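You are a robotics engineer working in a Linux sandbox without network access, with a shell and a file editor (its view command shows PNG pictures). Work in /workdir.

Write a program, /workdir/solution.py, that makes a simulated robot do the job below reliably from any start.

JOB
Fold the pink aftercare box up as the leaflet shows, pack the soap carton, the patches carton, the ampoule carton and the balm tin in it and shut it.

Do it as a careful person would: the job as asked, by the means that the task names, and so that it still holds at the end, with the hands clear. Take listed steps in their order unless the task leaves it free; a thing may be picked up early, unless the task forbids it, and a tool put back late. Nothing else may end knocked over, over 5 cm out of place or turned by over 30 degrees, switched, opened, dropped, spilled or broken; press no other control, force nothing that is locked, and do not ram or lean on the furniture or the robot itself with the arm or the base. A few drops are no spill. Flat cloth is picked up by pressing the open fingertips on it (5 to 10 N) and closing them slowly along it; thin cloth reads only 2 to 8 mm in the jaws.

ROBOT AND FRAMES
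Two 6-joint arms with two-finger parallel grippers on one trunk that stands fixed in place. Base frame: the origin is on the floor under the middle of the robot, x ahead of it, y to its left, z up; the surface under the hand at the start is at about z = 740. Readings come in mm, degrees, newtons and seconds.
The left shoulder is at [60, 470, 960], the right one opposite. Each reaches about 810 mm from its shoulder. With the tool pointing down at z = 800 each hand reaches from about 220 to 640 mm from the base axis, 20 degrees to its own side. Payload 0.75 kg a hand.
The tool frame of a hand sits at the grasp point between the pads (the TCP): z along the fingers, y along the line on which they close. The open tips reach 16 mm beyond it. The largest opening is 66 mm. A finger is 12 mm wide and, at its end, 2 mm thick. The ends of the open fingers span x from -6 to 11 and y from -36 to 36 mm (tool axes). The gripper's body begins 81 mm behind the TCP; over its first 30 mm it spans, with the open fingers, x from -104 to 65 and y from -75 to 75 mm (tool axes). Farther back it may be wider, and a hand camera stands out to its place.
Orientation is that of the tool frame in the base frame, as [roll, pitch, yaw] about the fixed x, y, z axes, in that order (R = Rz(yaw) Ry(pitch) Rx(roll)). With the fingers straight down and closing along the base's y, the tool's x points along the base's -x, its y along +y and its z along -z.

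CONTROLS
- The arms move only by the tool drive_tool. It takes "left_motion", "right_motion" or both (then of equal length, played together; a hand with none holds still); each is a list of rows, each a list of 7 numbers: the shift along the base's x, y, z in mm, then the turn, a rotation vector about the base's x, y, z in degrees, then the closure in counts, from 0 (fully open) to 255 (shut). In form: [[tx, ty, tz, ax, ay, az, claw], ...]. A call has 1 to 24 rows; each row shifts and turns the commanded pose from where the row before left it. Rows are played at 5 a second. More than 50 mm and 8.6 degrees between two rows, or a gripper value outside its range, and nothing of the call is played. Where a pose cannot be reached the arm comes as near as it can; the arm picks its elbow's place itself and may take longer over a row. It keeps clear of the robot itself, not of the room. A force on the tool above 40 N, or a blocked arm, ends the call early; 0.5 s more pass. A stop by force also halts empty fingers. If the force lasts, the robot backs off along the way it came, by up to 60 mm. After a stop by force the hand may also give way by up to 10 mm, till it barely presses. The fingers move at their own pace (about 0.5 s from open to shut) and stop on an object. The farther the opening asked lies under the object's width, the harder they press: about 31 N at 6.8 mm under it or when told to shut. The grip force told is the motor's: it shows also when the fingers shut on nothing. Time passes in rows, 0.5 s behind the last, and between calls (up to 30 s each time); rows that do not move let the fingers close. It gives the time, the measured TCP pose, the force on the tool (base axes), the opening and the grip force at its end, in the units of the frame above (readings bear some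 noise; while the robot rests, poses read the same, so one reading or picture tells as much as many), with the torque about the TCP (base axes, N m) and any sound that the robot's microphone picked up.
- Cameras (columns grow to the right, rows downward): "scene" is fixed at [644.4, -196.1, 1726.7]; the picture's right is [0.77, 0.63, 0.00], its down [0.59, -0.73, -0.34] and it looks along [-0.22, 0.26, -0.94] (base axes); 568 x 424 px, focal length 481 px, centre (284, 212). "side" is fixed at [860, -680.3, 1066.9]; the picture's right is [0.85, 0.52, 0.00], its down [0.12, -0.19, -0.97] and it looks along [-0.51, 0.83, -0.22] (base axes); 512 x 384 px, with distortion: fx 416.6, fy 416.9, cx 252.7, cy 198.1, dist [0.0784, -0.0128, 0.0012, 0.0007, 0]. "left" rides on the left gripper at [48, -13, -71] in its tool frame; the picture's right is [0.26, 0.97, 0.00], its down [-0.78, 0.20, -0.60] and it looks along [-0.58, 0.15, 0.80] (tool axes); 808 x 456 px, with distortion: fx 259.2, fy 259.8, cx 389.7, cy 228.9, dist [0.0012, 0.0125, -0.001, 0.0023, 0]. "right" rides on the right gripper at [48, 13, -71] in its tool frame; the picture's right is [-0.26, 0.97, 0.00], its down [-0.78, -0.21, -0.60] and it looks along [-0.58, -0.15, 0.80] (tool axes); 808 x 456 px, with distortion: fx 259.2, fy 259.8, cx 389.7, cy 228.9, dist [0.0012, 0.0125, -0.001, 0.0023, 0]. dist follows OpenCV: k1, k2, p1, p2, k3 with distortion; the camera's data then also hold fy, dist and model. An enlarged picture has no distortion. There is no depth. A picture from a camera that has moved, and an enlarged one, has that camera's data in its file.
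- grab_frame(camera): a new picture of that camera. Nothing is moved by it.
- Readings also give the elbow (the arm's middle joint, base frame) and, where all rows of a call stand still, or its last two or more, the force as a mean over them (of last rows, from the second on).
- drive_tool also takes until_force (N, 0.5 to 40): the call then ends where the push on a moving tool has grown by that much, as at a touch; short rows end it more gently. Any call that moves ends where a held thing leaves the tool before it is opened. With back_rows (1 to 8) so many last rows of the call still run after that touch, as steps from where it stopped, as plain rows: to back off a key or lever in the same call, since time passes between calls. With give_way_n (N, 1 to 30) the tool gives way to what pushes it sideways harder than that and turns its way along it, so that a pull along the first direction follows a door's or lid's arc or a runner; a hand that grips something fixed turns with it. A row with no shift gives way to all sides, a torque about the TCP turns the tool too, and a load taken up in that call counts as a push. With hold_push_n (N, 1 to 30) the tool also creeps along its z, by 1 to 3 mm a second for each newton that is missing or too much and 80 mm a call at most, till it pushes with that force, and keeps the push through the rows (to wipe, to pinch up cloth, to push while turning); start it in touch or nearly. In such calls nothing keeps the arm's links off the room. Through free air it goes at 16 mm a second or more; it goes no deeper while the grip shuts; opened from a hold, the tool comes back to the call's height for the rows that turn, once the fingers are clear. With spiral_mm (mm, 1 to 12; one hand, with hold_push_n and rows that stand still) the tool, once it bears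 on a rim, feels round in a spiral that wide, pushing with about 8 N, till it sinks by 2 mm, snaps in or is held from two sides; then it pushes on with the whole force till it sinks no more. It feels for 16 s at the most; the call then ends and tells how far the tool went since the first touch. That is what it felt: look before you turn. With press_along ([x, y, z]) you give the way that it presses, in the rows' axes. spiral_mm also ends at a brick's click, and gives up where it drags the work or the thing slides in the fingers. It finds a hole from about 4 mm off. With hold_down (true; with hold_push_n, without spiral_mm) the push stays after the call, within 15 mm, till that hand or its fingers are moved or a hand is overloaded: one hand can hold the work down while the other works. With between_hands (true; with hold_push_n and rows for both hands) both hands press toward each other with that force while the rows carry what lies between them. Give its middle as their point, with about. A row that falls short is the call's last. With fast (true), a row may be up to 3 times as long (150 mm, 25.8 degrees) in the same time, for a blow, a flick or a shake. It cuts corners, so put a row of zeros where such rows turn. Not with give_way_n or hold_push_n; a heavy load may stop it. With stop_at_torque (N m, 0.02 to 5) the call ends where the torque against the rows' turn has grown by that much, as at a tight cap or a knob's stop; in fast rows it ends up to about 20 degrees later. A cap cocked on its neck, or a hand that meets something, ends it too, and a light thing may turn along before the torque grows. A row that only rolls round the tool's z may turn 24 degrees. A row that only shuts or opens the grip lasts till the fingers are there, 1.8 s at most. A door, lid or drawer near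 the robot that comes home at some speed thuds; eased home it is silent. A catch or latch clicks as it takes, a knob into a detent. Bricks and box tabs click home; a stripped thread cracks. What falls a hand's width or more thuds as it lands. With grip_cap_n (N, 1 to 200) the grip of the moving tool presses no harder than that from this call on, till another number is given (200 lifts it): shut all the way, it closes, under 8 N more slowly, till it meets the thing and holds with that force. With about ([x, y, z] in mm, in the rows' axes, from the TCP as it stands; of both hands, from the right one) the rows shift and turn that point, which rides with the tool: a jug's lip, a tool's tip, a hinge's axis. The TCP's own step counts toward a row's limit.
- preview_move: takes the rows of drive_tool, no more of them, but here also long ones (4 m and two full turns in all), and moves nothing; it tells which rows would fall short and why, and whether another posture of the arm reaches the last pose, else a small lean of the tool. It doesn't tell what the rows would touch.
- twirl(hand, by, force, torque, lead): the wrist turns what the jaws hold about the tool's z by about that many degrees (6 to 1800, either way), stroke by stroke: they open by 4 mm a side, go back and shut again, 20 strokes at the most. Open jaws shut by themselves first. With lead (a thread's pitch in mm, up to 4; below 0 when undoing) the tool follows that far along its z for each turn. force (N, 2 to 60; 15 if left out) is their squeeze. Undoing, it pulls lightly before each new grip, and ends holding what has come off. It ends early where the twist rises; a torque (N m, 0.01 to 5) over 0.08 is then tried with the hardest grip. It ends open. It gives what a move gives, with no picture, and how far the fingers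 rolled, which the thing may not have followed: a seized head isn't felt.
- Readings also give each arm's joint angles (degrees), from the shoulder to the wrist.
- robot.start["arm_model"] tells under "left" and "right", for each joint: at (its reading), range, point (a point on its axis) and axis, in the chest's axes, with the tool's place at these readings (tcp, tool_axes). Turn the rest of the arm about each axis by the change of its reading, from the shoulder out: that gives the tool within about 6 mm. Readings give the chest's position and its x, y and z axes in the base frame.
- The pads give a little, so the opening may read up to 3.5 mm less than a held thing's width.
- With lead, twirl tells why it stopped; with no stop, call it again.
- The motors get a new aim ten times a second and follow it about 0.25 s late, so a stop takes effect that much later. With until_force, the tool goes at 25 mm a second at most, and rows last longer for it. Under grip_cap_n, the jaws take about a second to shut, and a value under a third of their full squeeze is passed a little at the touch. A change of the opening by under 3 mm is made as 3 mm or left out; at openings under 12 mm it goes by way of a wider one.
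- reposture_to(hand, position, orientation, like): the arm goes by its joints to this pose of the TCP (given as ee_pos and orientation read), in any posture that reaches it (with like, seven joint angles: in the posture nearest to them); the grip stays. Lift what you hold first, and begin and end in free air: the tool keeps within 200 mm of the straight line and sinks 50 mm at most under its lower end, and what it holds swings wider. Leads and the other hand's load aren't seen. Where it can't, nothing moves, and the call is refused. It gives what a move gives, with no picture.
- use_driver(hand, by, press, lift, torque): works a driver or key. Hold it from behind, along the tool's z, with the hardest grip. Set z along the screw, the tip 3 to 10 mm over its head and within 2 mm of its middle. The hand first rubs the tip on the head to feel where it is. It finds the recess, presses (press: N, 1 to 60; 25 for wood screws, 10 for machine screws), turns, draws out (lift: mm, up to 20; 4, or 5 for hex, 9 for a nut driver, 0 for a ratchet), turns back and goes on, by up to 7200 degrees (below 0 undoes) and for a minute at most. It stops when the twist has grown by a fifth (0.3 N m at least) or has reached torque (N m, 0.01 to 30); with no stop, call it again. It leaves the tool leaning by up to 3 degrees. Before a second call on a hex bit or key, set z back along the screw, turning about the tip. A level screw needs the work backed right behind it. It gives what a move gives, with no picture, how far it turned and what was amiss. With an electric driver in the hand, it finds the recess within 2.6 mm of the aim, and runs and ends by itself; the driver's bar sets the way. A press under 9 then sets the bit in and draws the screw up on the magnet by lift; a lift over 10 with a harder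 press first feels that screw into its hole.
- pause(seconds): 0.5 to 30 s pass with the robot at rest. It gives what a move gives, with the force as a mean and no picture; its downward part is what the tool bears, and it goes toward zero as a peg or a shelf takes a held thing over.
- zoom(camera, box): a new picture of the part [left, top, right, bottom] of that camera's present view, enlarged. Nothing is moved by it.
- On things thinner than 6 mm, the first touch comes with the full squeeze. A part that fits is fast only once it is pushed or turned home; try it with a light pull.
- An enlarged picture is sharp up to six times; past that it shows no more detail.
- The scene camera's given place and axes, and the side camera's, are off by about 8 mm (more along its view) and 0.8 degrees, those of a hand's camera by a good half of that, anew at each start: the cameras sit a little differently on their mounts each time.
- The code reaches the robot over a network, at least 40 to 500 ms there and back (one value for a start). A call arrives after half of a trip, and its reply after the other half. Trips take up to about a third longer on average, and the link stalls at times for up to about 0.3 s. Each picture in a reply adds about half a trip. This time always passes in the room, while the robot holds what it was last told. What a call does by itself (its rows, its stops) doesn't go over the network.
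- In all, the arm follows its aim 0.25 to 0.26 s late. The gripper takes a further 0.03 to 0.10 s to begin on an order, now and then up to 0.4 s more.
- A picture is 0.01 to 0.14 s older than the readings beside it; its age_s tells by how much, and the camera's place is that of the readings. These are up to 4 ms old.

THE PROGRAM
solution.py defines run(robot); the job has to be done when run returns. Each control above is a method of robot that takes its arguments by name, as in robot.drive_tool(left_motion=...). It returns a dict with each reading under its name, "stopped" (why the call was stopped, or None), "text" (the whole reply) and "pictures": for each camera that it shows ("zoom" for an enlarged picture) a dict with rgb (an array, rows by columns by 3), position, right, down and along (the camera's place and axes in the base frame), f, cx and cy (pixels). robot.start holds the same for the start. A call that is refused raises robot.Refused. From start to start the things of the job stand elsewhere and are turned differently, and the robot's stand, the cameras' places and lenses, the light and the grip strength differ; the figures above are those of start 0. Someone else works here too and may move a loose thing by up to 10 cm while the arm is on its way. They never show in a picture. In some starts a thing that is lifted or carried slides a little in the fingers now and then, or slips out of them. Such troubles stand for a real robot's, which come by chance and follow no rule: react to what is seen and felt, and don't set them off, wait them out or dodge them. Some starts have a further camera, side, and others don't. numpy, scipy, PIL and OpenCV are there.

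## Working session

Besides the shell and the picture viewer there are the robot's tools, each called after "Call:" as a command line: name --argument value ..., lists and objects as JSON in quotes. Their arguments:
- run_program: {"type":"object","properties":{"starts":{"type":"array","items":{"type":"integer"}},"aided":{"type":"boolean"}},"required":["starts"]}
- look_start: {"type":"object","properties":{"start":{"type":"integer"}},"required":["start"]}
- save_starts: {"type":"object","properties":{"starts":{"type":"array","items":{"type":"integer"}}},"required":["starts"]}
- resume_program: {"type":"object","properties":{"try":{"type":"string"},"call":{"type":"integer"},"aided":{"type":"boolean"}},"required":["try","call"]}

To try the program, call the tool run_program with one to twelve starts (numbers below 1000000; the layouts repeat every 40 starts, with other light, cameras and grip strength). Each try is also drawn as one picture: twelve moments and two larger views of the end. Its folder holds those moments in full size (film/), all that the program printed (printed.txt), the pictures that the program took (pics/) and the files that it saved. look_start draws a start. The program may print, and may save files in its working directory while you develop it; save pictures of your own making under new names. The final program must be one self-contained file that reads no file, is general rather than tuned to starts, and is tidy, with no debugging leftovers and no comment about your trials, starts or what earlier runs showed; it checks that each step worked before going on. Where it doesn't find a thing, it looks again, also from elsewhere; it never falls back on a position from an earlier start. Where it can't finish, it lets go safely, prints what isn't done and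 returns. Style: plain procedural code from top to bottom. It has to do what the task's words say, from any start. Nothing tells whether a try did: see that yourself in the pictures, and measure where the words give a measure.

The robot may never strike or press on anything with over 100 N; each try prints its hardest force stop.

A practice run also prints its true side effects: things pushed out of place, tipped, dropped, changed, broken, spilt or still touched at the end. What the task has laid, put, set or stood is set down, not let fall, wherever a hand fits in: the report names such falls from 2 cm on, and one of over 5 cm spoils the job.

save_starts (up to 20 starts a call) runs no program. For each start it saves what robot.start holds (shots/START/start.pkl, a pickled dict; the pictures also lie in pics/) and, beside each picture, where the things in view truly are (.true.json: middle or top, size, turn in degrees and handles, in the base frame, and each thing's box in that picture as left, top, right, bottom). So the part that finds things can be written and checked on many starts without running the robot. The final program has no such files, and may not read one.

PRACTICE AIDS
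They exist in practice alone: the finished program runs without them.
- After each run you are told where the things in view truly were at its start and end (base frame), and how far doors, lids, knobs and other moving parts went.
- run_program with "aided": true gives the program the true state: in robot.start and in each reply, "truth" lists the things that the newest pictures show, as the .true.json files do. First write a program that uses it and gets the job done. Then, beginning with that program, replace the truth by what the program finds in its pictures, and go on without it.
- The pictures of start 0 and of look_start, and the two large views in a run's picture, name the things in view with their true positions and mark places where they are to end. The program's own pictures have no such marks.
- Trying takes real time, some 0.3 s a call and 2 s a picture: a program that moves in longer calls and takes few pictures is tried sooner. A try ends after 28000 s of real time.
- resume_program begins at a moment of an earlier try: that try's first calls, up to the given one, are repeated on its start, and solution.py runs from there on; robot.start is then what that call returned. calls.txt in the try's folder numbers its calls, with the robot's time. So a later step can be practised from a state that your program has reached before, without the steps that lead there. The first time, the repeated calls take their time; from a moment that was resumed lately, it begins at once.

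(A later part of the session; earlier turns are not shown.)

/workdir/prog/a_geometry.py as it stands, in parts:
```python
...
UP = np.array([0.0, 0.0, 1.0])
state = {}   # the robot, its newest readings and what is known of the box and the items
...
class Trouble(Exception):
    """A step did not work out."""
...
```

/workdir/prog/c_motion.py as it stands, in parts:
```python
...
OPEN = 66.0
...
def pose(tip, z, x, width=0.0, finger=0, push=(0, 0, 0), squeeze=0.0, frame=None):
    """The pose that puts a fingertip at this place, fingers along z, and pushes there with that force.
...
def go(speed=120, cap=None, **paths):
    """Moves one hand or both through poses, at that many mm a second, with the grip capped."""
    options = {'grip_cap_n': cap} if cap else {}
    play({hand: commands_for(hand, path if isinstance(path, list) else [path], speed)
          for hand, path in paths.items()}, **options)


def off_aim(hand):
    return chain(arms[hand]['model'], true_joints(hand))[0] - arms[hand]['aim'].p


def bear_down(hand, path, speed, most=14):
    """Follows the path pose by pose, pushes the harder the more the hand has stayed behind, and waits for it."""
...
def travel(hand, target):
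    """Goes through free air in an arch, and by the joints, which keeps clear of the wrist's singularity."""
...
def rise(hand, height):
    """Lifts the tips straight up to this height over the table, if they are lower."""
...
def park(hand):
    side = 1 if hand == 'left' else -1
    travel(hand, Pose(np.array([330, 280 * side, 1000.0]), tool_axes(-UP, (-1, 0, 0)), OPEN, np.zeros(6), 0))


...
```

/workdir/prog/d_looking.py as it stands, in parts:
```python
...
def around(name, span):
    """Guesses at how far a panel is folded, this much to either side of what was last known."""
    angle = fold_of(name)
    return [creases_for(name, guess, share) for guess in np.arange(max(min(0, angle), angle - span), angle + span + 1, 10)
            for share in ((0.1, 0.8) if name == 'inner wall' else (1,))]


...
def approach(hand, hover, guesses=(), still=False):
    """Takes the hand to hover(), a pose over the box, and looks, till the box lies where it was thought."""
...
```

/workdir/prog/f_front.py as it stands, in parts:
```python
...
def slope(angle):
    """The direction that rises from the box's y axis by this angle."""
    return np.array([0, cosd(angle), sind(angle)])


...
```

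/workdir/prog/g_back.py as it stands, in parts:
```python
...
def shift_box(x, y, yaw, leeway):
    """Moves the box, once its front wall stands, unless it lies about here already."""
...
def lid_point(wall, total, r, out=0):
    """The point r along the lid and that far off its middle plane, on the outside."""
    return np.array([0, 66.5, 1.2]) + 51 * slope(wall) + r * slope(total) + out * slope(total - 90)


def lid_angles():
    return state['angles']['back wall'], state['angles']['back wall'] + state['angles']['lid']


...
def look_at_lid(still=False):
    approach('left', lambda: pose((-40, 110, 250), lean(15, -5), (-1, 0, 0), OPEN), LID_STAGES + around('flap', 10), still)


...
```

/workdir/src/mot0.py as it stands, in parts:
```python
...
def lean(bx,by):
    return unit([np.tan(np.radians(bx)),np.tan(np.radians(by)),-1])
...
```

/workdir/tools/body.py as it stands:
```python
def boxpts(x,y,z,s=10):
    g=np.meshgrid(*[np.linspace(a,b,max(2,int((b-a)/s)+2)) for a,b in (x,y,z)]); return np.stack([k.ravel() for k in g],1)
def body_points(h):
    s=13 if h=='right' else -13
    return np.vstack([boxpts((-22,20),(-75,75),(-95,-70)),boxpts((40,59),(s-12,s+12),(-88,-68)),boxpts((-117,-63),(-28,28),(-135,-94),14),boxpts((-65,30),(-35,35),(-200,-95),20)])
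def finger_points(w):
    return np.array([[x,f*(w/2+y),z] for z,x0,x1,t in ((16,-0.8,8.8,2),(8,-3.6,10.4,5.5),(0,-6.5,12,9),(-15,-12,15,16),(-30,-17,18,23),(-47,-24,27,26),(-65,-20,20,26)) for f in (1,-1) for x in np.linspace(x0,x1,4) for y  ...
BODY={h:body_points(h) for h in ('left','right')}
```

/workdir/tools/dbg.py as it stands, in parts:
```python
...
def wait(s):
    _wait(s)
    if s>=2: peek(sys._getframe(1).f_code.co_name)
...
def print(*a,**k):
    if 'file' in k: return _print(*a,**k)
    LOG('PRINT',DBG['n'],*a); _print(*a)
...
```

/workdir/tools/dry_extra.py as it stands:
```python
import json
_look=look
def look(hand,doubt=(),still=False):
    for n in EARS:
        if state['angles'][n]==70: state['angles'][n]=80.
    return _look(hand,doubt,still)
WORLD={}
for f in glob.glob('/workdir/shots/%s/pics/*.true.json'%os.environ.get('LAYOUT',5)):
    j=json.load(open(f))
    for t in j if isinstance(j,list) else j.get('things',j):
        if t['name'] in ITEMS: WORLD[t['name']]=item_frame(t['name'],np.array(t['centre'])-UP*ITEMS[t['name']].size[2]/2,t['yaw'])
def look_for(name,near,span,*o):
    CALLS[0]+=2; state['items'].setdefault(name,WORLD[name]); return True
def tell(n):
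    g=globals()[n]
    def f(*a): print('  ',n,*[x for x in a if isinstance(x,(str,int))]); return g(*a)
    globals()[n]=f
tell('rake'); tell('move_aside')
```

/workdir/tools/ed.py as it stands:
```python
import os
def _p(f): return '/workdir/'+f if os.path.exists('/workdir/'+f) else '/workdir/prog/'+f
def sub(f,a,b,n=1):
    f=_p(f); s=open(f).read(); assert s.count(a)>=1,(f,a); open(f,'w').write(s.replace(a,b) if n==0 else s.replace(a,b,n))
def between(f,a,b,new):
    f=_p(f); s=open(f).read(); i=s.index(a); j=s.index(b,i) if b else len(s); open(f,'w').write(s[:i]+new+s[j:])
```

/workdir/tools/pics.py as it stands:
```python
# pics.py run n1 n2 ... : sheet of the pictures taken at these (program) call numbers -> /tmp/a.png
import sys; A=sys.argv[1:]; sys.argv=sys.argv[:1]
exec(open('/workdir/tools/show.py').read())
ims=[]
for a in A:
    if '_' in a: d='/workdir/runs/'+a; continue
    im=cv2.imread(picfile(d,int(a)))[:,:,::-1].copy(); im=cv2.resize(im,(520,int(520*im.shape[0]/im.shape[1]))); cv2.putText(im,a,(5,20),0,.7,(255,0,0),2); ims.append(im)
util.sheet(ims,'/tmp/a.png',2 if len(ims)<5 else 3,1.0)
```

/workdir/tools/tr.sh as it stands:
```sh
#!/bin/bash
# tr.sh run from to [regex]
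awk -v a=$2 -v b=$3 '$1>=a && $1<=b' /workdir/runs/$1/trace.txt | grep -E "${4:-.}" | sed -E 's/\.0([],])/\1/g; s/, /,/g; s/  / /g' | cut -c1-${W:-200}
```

View /tmp/a.png

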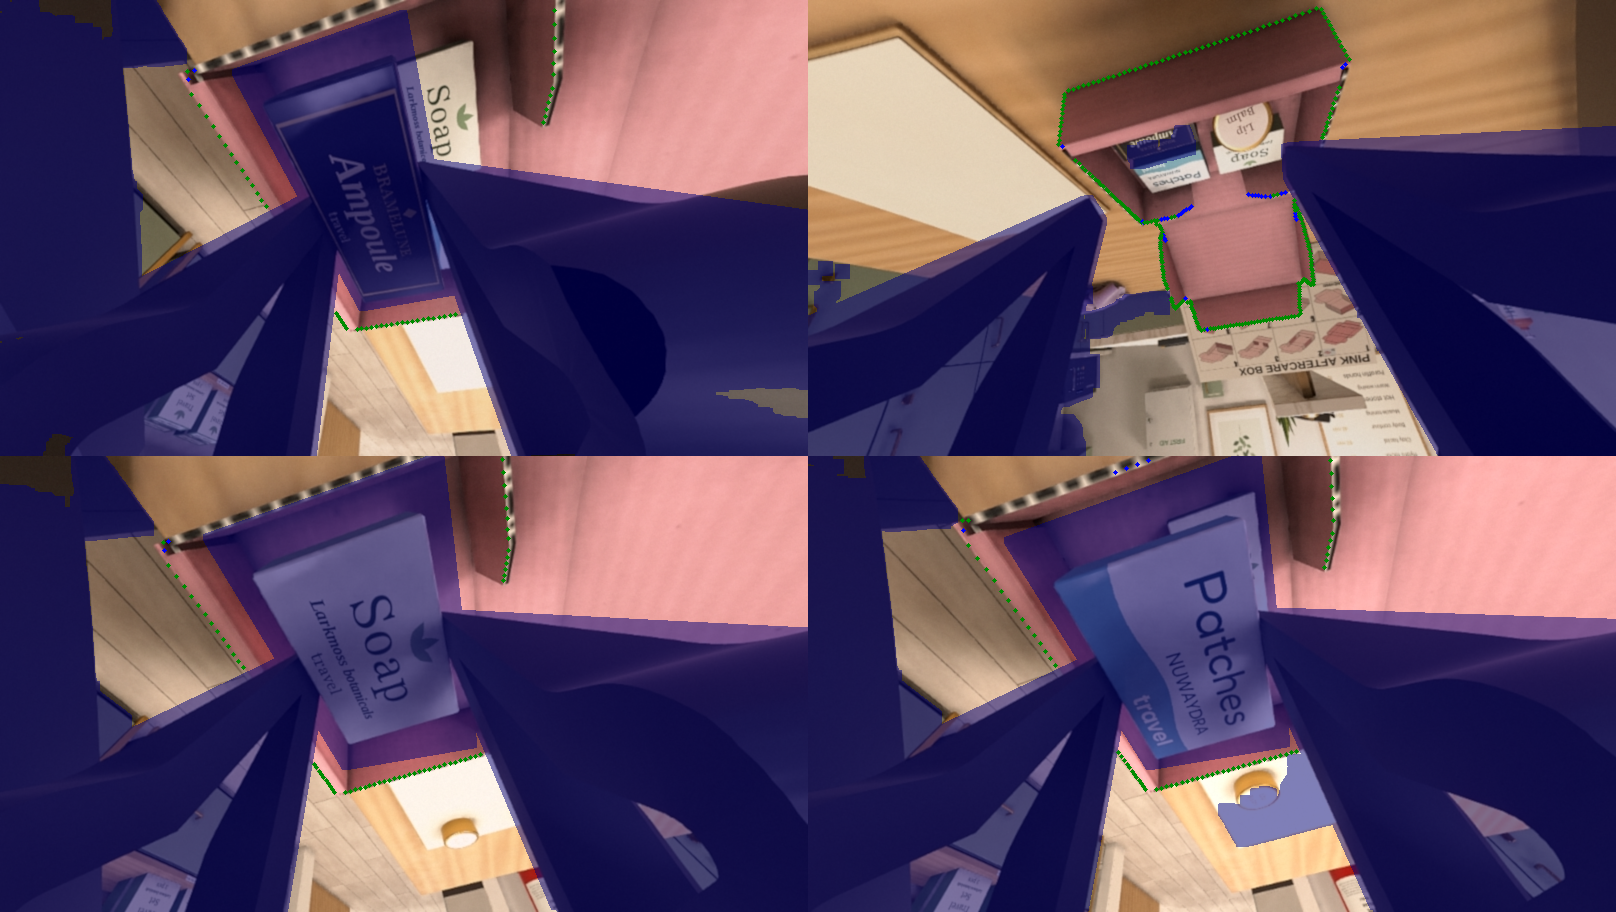

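```bash
cd /workdir && for p in "21 765" "29 812" "30 739" "32 783"; do set -- $p; tools/tr.sh 074_start$1 $2 $2 'swing|tuck'; done; for s in 23 26 27 31; do echo == $s; grep 'swing_lid_over.* l \|tuck_flap l.* r ' runs/074_start$s/trace.txt | head -4 | tail -3| cut -c1-170; done; python tools/pics.py 073_start19 858 860 862 864 867 074_start29 816
```

```text
765 tuck_flap l [3.7,56.5,70.7] off [3,12.7,23.9] F [-9,6,23] w 61.2/59 g 4.4 r [4.5,-60.7,56.4] off [4.4,-1.5,-1.2] F [-0,-2,2] w 23.2/24 g 0.1
812 tuck_flap l [2.1,53.2,61.6] off [1.8,9.2,15] F [-1,7,14] w 59.8/59 g 2.4 r [1.9,-55.8,56.7] off [1.9,3.4,-0.9] F [-1,3,1] w 22.9/24 g 0.6
739 tuck_flap l [4.5,62.9,71.2] off [3.7,18.9,24.6] F [-5,9,22] w 61.2/59 g 3.5 r [2.1,-57.6,57] off [2,1.6,-0.6] F [-1,-0,4] w 25.2/24 g 0.0
783 tuck_flap l [-2.5,48.8,45.8] off [-2.5,4.5,-0.8] F [6,3,-1] w 59.4/59 g 0.8 r [0.1,-57.1,56.9] off [0.1,2.2,-0.7] F [-2,-0,1] w 24.0/24 g 0.0
== 23
777 swing_lid_over  l [-2.3,52.7,73.8] off [-2.5,3.6,14.8] F [-10,1,14] w 54.6/62 g 0.1
778 swing_lid_over  l [-0.1,52.5,69.7] off [-0.3,3.6,10.4] F [-10,3,13] w 62.6/62 g 3.4
821 swing_lid_over  l [-1.2,162.5,94.3] off [-1.1,-2.5,-0.4] F [10,3,-2] w 47.2/48 g 0.0
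== 26
890 swing_lid_over  l [-1.2,57.4,64.5] off [-1.4,8.1,5.6] F [-1,3,4] w 54.8/62 g 0.2
891 swing_lid_over  l [-0.3,54.7,60.3] off [-0.5,5.7,1.2] F [-7,1,7] w 61.8/62 g 1.1
943 swing_lid_over  l [-0.3,199.2,64.5] off [-0.2,-0.6,-1.1] F [9,5,-4] w 46.0/46 g 0.1
== 27
953 swing_lid_over  l [-1.1,209.3,48.6] off [-1,-1.5,0.6] F [10,5,-3] w 46.7/46 g 0.1
954 swing_lid_over  l [-0.9,54.7,74.6] off [-1.1,5.7,15.5] F [-9,3,14] w 54.4/62 g 0.1
955 swing_lid_over  l [1.7,53.2,76.8] off [1.5,4.3,17.6] F [-12,2,21] w 59.5/62 g 0.2
== 31
865 swing_lid_over  l [1.2,210.9,44] off [1.3,-1.4,-0.6] F [11,6,-4] w 46.0/46 g 0.1
866 swing_lid_over  l [0.5,53.7,77.2] off [0.3,4.7,18.2] F [-9,3,16] w 53.5/62 g 0.1
867 swing_lid_over  l [1.1,53.9,61.1] off [1,4.8,2] F [-5,2,6] w 61.8/62 g 1.2
```

View /tmp/a.png

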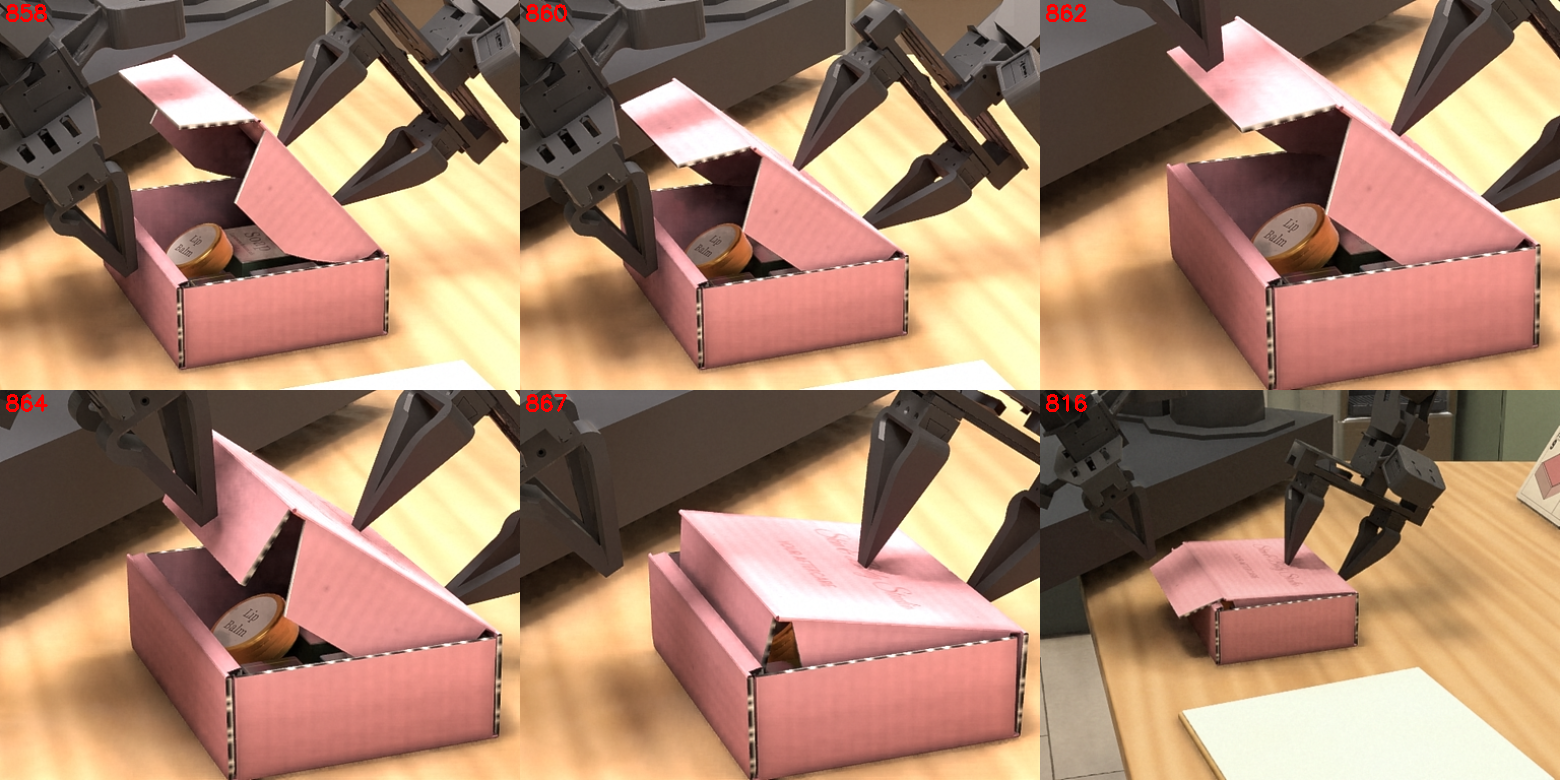

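```bash
cd /workdir && cp prog/j_shut.py exp/j_shut_A.txt && cat > prog/j_shut.py <<'E'


# ---------------------------------------------------------------- shutting the lid

SHUTTING_PLACE = (350, 55, -42)
AJAR = 143.0   # the sum of the back wall's and the lid's angles at which the right hand takes over


def corner_pose(total, wall=90, push=0, off=(0, 0, 0), width=OPEN):
    """The left hand's front finger lies on the lid, and its rear one comes to stand behind the back wall."""
    tilt = np.interp(total, (50, 100, AJAR), (40, 46, 48))
    r = np.interp(total, (85, 105, 120), (85, 60, 44))
    out = 2.5 + max(0, (123 - r) * np.tan(np.radians(115 - tilt - total))) * (total < 100)
    return pose(lid_point(wall, total, r, out) + off, lean(0, -tilt), (-1, 0, 0), width, -1, push * slope(total + 90))


def front_pose(y, z):
    return pose((0, y, z), lean(0, 30), (0, -1, 0), 24)


def tuck_pose(total, flap, push=0, off=(0, 0, 0)):
    """The right hand's near fingertip lies on the flap, and its far one on the lid or just over it."""
    inward = slope(total + flap + 90)
    tip = lid_point(90, total, 123.2) + 22 * slope(total + flap) - 1.2 * inward
    return pose(tip + off, lean(0, max(3, total - 149)), (-1, 0, 0), 44, -1, push * inward)


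def press_pose(total, push=0, up=0):
    """The right hand's far fingertip lies on the lid, and its near one is in front of the box."""
    return pose(lid_point(90, total, 82, 1.2) + up * UP, lean(0, 3), (-1, 0, 0), OPEN, 1, -push * UP)


def swing_lid_over():
    """The right hand keeps the box from sliding while the left pushes the lid over, and holds it there."""
    wall, start = lid_angles()
    rise('left', 220)
    travel('left', corner_pose(start, wall, off=(0, 32, 100), width=46))
    travel('right', front_pose(-95, 100))
    go(right=front_pose(-90, 34))
    go(30, right=front_pose(-71, 34))
    go(left=[corner_pose(start, wall, off=off, width=46) for off in ((0, 32, 5), 8 * slope(start - 90))])
    go(50, cap=30, left=[corner_pose(total, np.interp(total, (start, max(start + 1, 110), 130), (wall, 84, 90)),
                                     np.interp(total, (90, 110), (1.5, 3)), width=np.interp(total, (60, 90), (46, OPEN)))
                         for total in (start, 60, 70, 80, 90, 100, 110, 120, 130, AJAR) if total >= start])
    go(30, left=[corner_pose(AJAR, push=3, width=52)] * 3)
    if np.linalg.norm(off_aim('left')) > 11:
        raise Trouble('the lid meets resistance')


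def tuck_flap():
    """The right hand bends the flap, guides it in behind the front wall and presses the lid home."""
    flap = state['angles']['flap']
    go(right=[front_pose(-115, 50), front_pose(-125, 150), tuck_pose(AJAR, flap, off=(0, -20, 45)),
              tuck_pose(AJAR, flap, off=(0, 3, 25))])
    go(40, cap=30, right=[tuck_pose(AJAR, now, max(0, now - flap) / 9) for now in np.linspace(flap, 100, 5)])
    bear_down('right', [tuck_pose(total, now, 6) for total, now in ((149, 107), (154, 112), (159, 112), (163, 109), (167, 105))],
              40, 5)
    go(40, right=[press_pose(167, 2)] + [press_pose(total, 3) for total in (172, 177)] + [press_pose(182, 6)])
    wait(4)
    go(30, right=[press_pose(180), press_pose(180, up=20)], left=corner_pose(AJAR, off=(0, 20, 20)))
    go(right=press_pose(180, up=90), left=corner_pose(AJAR, off=(0, 60, 130)))
    state['angles'].update(SHUT_LID)


def shut_lid():
    for _ in range(3):
        park('left')
        shift_box(*SHUTTING_PLACE, 15)
        approach('right', lambda: front_pose(-110, 130)._replace(width=OPEN), around('flap', 20))
        park('right')
        look_at_lid(still=True)
        if lid_angles()[1] < 130:
            swing_lid_over()
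            tuck_flap()
            park('right')
            wait(5)
            look_at_lid()
        if lid_angles()[1] > 172:
            return park('left')
    raise Trouble('the lid does not stay shut')
E
python - <<'E'
exec(open('tools/ed.py').read())
between('g_back.py','LID_STAGES =','def look_at_lid','''# how the lid may stand: on its way up, sprung open again, or shut
SHUT_LID = {'back wall': 88, 'lid': 94, 'flap': 85}
LID_STAGES = [{'back wall': wall, 'lid': lid} for wall, lid in (
    (0, 0), (12, 0), (24, 0), (36, 0), (48, 0), (20, 15), (35, 20), (50, 15), (50, 30))] + [
    {'back wall': 51, 'lid': 50, 'flap': flap} for flap in (30, 45, 60)] + [SHUT_LID]


''')
E
python tools/dry.py 2>&1 | tail -3; sed -n 1,60p tools/dry.py | grep -n "plat\|body\|hands" | cut -c1-260; grep -n 'lw=\|wing\|STEP' runs/074_start23/log.txt | cut -c1-150 | sed -n '8,32p'
```

```text
pack the balm tin 608 set_down<put_in_box<pack r plat=13
shut the lid 652 swing_lid_over<shut_lid r plat=10 | swing_lid_over<shut_lid l body=0 | tuck_flap<shut_lid l body=3
calls 652
6:exec(open('/workdir/tools/body.py').read())
8:cur={}; worst={}; LIM=dict(pitch=12,elbow=26,table=12,plat=15,lim=8,hands=22,body=8,fly=10); where=['']
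13:    m={'pitch':abs(np.degrees(q[4])),'elbow':np.degrees(q[2]),'table':b[:,2].min()-740,'plat':np.hypot(np.maximum(a[:,0]-190,0),np.maximum(a[:,2]-833,0)).min(),'lim':np.degrees(np.minimum(q-rg[:,0],rg[:,1]-q).min())}; jl=np.minimum(q-rg[:,0],rg[:,1]-q).argm
15:        B=box_points()[::2]; m['body']=cdist(b[::2],B).min()
18:    if o: m['hands']=min(cdist(a[::2],o[0][::2]).min(),cdist(a,o[1]).min()-30,cdist(arm,o[0]).min()-30,cdist(arm,o[1]).min()-60)
101:STEP 7 crease the wings call 440 t 954
103:   shut_on_edge 448 right wing 5 -> 47.9 
104:   catch_edge 451 right wing 5 -> False 
106:   shut_on_edge 459 right wing 5 -> 49.4 
108:   catch_edge 464 right wing 5 -> True 
111:   bend_panel 481 right wing 24.7 133.6 ->  
114:   bend_panel 493 right wing 45.8 149.7 ->  
116: look 500 fold_flat l   102/1.00/2.0 [358,101,-21] err [-3,1,1] nudge 0.1 wt=81(90) lw=-1(0)
117:   shut_on_edge 505 left wing 5 -> 44.5 
119:   catch_edge 510 left wing 5 -> True 
120: look 513 fold_flat l   102/1.00/1.8 [358,101,-21] err [-4,1,1] nudge 0.1 wt=81(90) lw=26(27)
122:   bend_panel 524 left wing 20.3 123.3 ->  
123: look 527 fold_flat l   99/1.00/1.7 [363,98,-22] err [-5,1,-0] nudge 0.1 wt=81(90) lw=43(42)
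125:   bend_panel 540 left wing 27.4 140.1 ->  
126: look 543 fold_flat l   99/1.00/1.9 [366,97,-22] err [-3,1,0] nudge 0.1 wt=81(90) lw=78(77)
128:   bend_panel 552 left wing 45.8 149.7 ->  
129: look 555 fold_flat l   100/1.00/1.8 [365,96,-23] err [-3,0,0] nudge 0.1 wt=81(90) lw=84(82)
130:STEP 8 crease the flap call 555 t 1199
139:STEP 9 fold the back wall up call 583 t 1259
148:STEP 10 find the items call 622 t 1357
157:STEP 11 pack the soap carton call 648 t 1399
163:STEP 12 pack the patches carton call 667 t 1433
172:STEP 13 pack the ampoule carton call 699 t 1494
181:STEP 14 pack the balm tin call 731 t 1557
187:STEP 15 shut the lid call 751 t 1592
```

```bash
cd /workdir && for s in 20 21 23 25 26 27 28 29 30 31 32; do echo "== $s: $(awk '/^STEP 7/{f=1} /^STEP 8/{f=0} f' runs/074_start$s/log.txt | python -c "
import sys,re
o=[]; w='rw'
for l in sys.stdin:
    if 'left wing' in l: w='lw'
    if 'shut_on_edge' in l: o.append('s'+l.split()[-1])
    elif 'catch_edge' in l and '->' in l: o.append('C' if 'True' in l else 'x')
    elif '~ bend' in l: o.append('^'+(re.findall(w+r'(\d+)',l) or ['?'])[0])
    elif 'bend_panel' in l: o.append('b'+l.split()[4])
    elif 'PRINT' in l: o.append('STOP'+l.split()[1])
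    elif 'look' in l: o+=re.findall(r'[rl]w=\S+',l)[:1]
print(' '.join(o))")"; done
```

```text
== 20: rw=-1(0) s46.2 x rw=9(5) s46.6 C rw=29(30) ^133 b21.5 rw=79(78) ^151 b45.8 rw=91(90) lw=-0(0) s48.8 STOP481 lw=40(nan) lw=40(5) lw=3(5) s46.8 C lw=30(31) ^127 b21.7 lw=75(75) ^143 b45.8 lw=86(85)
== 21: rw=1(0) s46.7 x rw=3(3) s46.4 x rw=7(7) s46.4 C rw=33(30) ^130 b22.8 rw=77(77) ^152 b45.8 rw=92(90) lw=-0(0) s46.4 C lw=28(27) ^130 b21.0 lw=73(72) ^149 b45.5 lw=89(88)
== 23: rw=-0(0) s47.9 x rw=6(8) s49.4 C rw=37(32) ^133 b24.7 rw=79(78) ^155 b45.8 rw=93(92) lw=-1(0) s44.5 C lw=26(27) ^74 b20.3 lw=43(42) ^132 b27.4 lw=78(77) ^138 b45.8 lw=84(82)
== 25: rw=2(0) s47.1 x rw=6(3) s46.4 C rw=28(27) STOP442 rw=52(nan) rw=53(52) ^152 b32.9 rw=88(86) lw=1(0) s47.1 STOP482
== 26: rw=-1(0) rw=1(0) rw=-0(0) s47.7 x rw=3(3) s48.4 x rw=18(18) ^80 b18.4 rw=44(45) ^146 b27.9 rw=82(82) ^150 b45.8 rw=87(86) lw=1(0) s45.5 C lw=26(26) ^88 b20.4 lw=50(51) ^144 b31.0 lw=84(84)
== 27: rw=0(0) s48.6 x rw=2(1) s47.7 x rw=1(1) rw=1(1) s47.4 x rw=1(1) rw=1(1) s49.3 x rw=2(1) s47.4 x rw=1(1) s47.7 x rw=3(3) s49.0 C rw=21(20) ^60 b19.1 rw=34(33) ^102 b23.5 rw=60(59) ^153 b37.0 STOP611 rw=91(nan) rw=91(90) lw=1(0) s49.9 x lw=21(20) ^80 b19.1 lw=44(45) ^129 b27.7 lw=74(74) ^142 b45.8 lw=84(84)
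== 28: rw=0(0) s49.5 x rw=1(0) s48.8 x rw=-0(0) s49.0 x rw=0(0) s49.2 x rw=0(1) s48.1 x rw=0(1) s49.5 x rw=3(4) s48.3 C rw=25(29) STOP555 rw=59(nan) rw=60(60) ^154 b37.1 rw=92(91) lw=1(0) s46.9 C lw=27(26) ^128 b20.6 lw=74(74) ^149 b45.8 lw=89(88)
== 29: rw=2(0) s47.3 x rw=9(11) s47.5 C rw=30(32) ^133 b21.7 rw=79(78) ^153 b45.8 rw=92(91) lw=0(0) s38.7 C lw=26(26) ^86 b20.6 lw=49(50) ^142 b30.8 lw=85(84)
== 30: rw=0(0) s46.4 x rw=5(4) s46.8 C rw=22(28) ^126 b19.1 rw=74(74) ^151 b45.8 rw=91(90) lw=0(0) s46.4 C lw=22(26) ^125 b19.3 lw=73(73) ^147 b45.8 lw=88(87)
== 31: rw=-0(0) s51.5 x rw=1(1) s50.6 STOP469 rw=0(nan) rw=-1(0) s47.5 x rw=5(5) s48.2 C rw=29(29) ^133 b21.3 rw=77(77) ^152 b45.8 rw=91(90) lw=1(0) s41.8 x lw=20(20) ^73 b18.7 lw=41(41) ^132 b26.3 lw=77(77) ^145 b45.8 lw=86(86)
== 32: rw=0(0) s47.4 x rw=7(6) s47.1 C rw=22(30) ^128 b19.2 rw=75(75) ^155 b45.8 rw=93(92) lw=1(0) s43.8 C lw=28(28) ^127 b21.2 lw=75(74) ^146 b45.8 lw=87(86)
```

```bash
cd /workdir && for p in "20 481" "25 442" "25 482" "28 555" "31 469" "27 187"; do set -- $p; echo == $1; tools/tr.sh 074_start$1 $(($2-3)) $2 | cut -c1-100; done
```

```text
== 20
478 level_tilt l [-104.6,194,4.2] off [-0.6,0,-0.3] F [7,-0,2] w 52.8/54 g 0.2
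479 shut_on_edge l [-103.4,194.1,2.4] off [0.6,0.1,1.1] F [-9,0,33] w 52.8/54 g 0.1
480 shut_on_edge l [-101.6,193.7,4.1] off [-0.9,-0.2,1.2] F [-10,-0,32] w 48.8/47 g 9.3
481 catch_edge STOP l [-100.3,193.6,9.1] off [-17.2,-0.4,-4.7] F [4,0,-2] w 48.8/44 g 0.0
== 25
439 bend_panel l [89,197,4.5] off [-0.7,3,1] F [3,1,23] w 60.4/58 g 5.6
440 bend_panel l [83.1,197.7,14.1] off [-2,3.7,1.4] F [2,-0,24] w 53.2/53 g 6.4
441 bend_panel l [75.7,197.4,15.4] off [-4.7,3.3,0] F [-5,1,25] w 42.2/47 g 0.5
442 bend_panel STOP l [71.3,197.1,16.1] off [-4,3,0.1] F [-0,-1,2] w 35.7/40 g 0.0
== 25
479 level_tilt l [-107.9,195.6,2.9] off [-3.9,1.5,-1.6] F [5,1,2] w 53.6/54 g 0.0
480 shut_on_edge l [-107.3,195.5,1.5] off [-3.1,1.5,0.7] F [-9,2,32] w 54.0/54 g 0.0
481 shut_on_edge l [-103.8,195.4,3] off [-3.1,1.3,0.5] F [-9,2,30] w 47.1/47 g 9.4
482 catch_edge STOP l [-103.8,194.7,8.3] off [-20.5,0.6,-5.5] F [0,-0,5] w 45.6/44 g 6.2
== 28
552 bend_panel l [82.4,195.9,14.7] off [-3.3,1.9,1.7] F [0,1,23] w 52.0/52 g 7.2
553 bend_panel l [72.2,196.2,16.1] off [-6.2,2.1,-0.6] F [-7,3,33] w 37.3/44 g 0.2
554 bend_panel l [71.8,196.2,16.6] off [-4.4,2.2,0.7] F [-7,1,37] w 36.6/39 g 0.0
555 bend_panel STOP l [70.3,195.6,15.5] off [-3.9,1.5,1.5] F [-2,0,4] w 32.7/34 g 0.0
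== 31
466 shut_on_edge l [100.5,195.1,1.1] off [-3.5,1.2,-0.2] F [7,-1,17] w 53.2/54 g 0.1
467 shut_on_edge l [98.9,195.3,3] off [-1.7,1.5,0.2] F [12,-1,15] w 50.6/47 g 9.6
468 catch_edge l [81.2,193.6,10] off [-10.3,-0.5,-8.4] F [-3,-0,17] w 18.7/44 g 0.1
469 end_pinch STOP l [78.1,193.7,3.7] off [-41.6,-0.4,-14.4] F [0,-0,2] w 0.0/66 g 0.0
== 27
184 bend_panel l [84.8,1,4.2] off [-6.1,1.1,0.7] F [-4,0,23] w 49.6/57 g 3.6
185 bend_panel l [72.4,0.9,16.6] off [-6.2,0.9,-0.9] F [-8,2,31] w 39.7/45 g 0.0
186 bend_panel l [71.2,0.6,15] off [-5.3,0.6,-0.4] F [-11,3,36] w 34.6/38 g 0.1
187 bend_panel STOP l [71.2,0.6,14.3] off [-2.8,0.6,1.2] F [-2,0,4] w 29.8/31 g 0.1
```

```bash
cd /workdir; for s in 20 21 23 24 25 26 27 28 29 30 31 32; do echo "$s: $(grep 'catch_edge.*->' runs/074_start$s/log.txt | grep -v wing | awk '{printf "%s%s ", substr($3,1,1), ($NF=="True")?"+":"-"}')"; done; tools/tr.sh 074_start28 1 560 'level_tilt|shut_on|catch_edge' | tail -15 | cut -c1-100;  tools/tr.sh 074_start28 560 620 'level_tilt|shut_on|catch_edge' | head -7 | cut -c1-100
```

```text
20: l+ r- r- i- i- i+ f+ 
21: l+ r- r- i- i+ f+ 
23: l+ r- r- i+ f+ 
24: l+ r- r- 
25: l+ r- r- r- r+ i+ i+ 
26: l+ r- r- r- i- i+ f+ 
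27: l+ r- r+ i- i+ f+ 
28: l+ r- r- r+ i- i+ f+ 
29: l- l+ r- r- r+ i- i- f+ 
30: l+ r- r- r- r- i+ f+ 
31: l+ r- r- r+ i+ f+ 
32: l+ r- r- r+ i- i- i- i- i+ f+ 
518 shut_on_edge l [100.1,195.5,4.2] off [-0.6,1.7,1.6] F [6,0,21] w 48.1/47 g 9.3
519 catch_edge l [79.9,196.1,6.3] off [-11.6,2,-12.2] F [-2,-0,12] w 6.0/44 g 0.0
525 level_tilt l [102.1,195.6,9.6] off [-1.9,1.5,-2.3] F [1,-0,3] w 53.8/54 g 0.0
526 level_tilt l [101.5,196.1,5.3] off [-2.6,2,1.4] F [0,0,21] w 54.1/54 g 0.7
527 level_tilt l [103.1,195.5,4.5] off [-0.8,1.5,0] F [-10,2,16] w 52.9/54 g 0.1
528 shut_on_edge l [102.2,195.3,2.3] off [-1.8,1.3,1.2] F [4,0,20] w 52.9/54 g 0.1
529 shut_on_edge l [100.9,195.6,4.1] off [0.3,1.7,1.4] F [9,1,19] w 49.5/47 g 8.8
530 catch_edge l [83.1,195.3,11] off [-8.4,1.2,-7.5] F [-4,-0,19] w 20.0/44 g 0.1
536 level_tilt l [102.8,194.3,9.9] off [-1.3,0.3,-2] F [1,-0,2] w 54.1/54 g 0.0
537 level_tilt l [102.2,194.7,5.1] off [-1.9,0.7,1.2] F [-4,1,22] w 54.3/54 g 0.2
538 level_tilt l [103.4,194.4,4.1] off [-0.6,0.4,-0.4] F [-7,1,12] w 53.6/54 g 0.0
539 shut_on_edge l [103.1,194.1,1.8] off [-1,0.3,0.9] F [7,-1,19] w 53.6/54 g 0.0
540 shut_on_edge l [100.6,194,3.8] off [-0.1,0.2,1.2] F [6,1,20] w 48.3/47 g 8.6
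541 catch_edge l [91.1,194.7,18.9] off [-0.6,0.7,0.2] F [1,-1,21] w 39.8/44 g 8.9
542 catch_edge l [90.9,194.7,18.9] off [-0.9,0.6,0.1] F [-1,1,24] w 39.6/44 g 9.9 r [143.7,-366,243.
602 level_tilt l [-103.9,194.8,11.3] off [0.2,0.8,-0.6] F [-4,0,2] w 53.8/54 g 0.0
603 level_tilt l [-102.5,195.2,4.5] off [1.4,1.3,0.6] F [6,-1,16] w 54.1/54 g 0.7
604 level_tilt l [-109,196.2,3.5] off [-4.9,2.2,-1] F [6,0,0] w 53.4/54 g 0.0
605 shut_on_edge l [-108.4,196.1,2.1] off [-4.1,2,1.1] F [-9,3,29] w 53.1/54 g 0.1
606 shut_on_edge l [-105,195.8,3.8] off [-4.1,1.8,1.1] F [-12,3,33] w 46.9/47 g 8.7
607 catch_edge l [-96.6,195.2,20.7] off [-4.5,1,1.7] F [-10,1,22] w 41.4/44 g 4.2
608 catch_edge l [-97.7,194.9,20] off [-5.5,0.8,0.9] F [-13,1,22] w 39.3/44 g 10.2 r [76.8,-370.8,24
```

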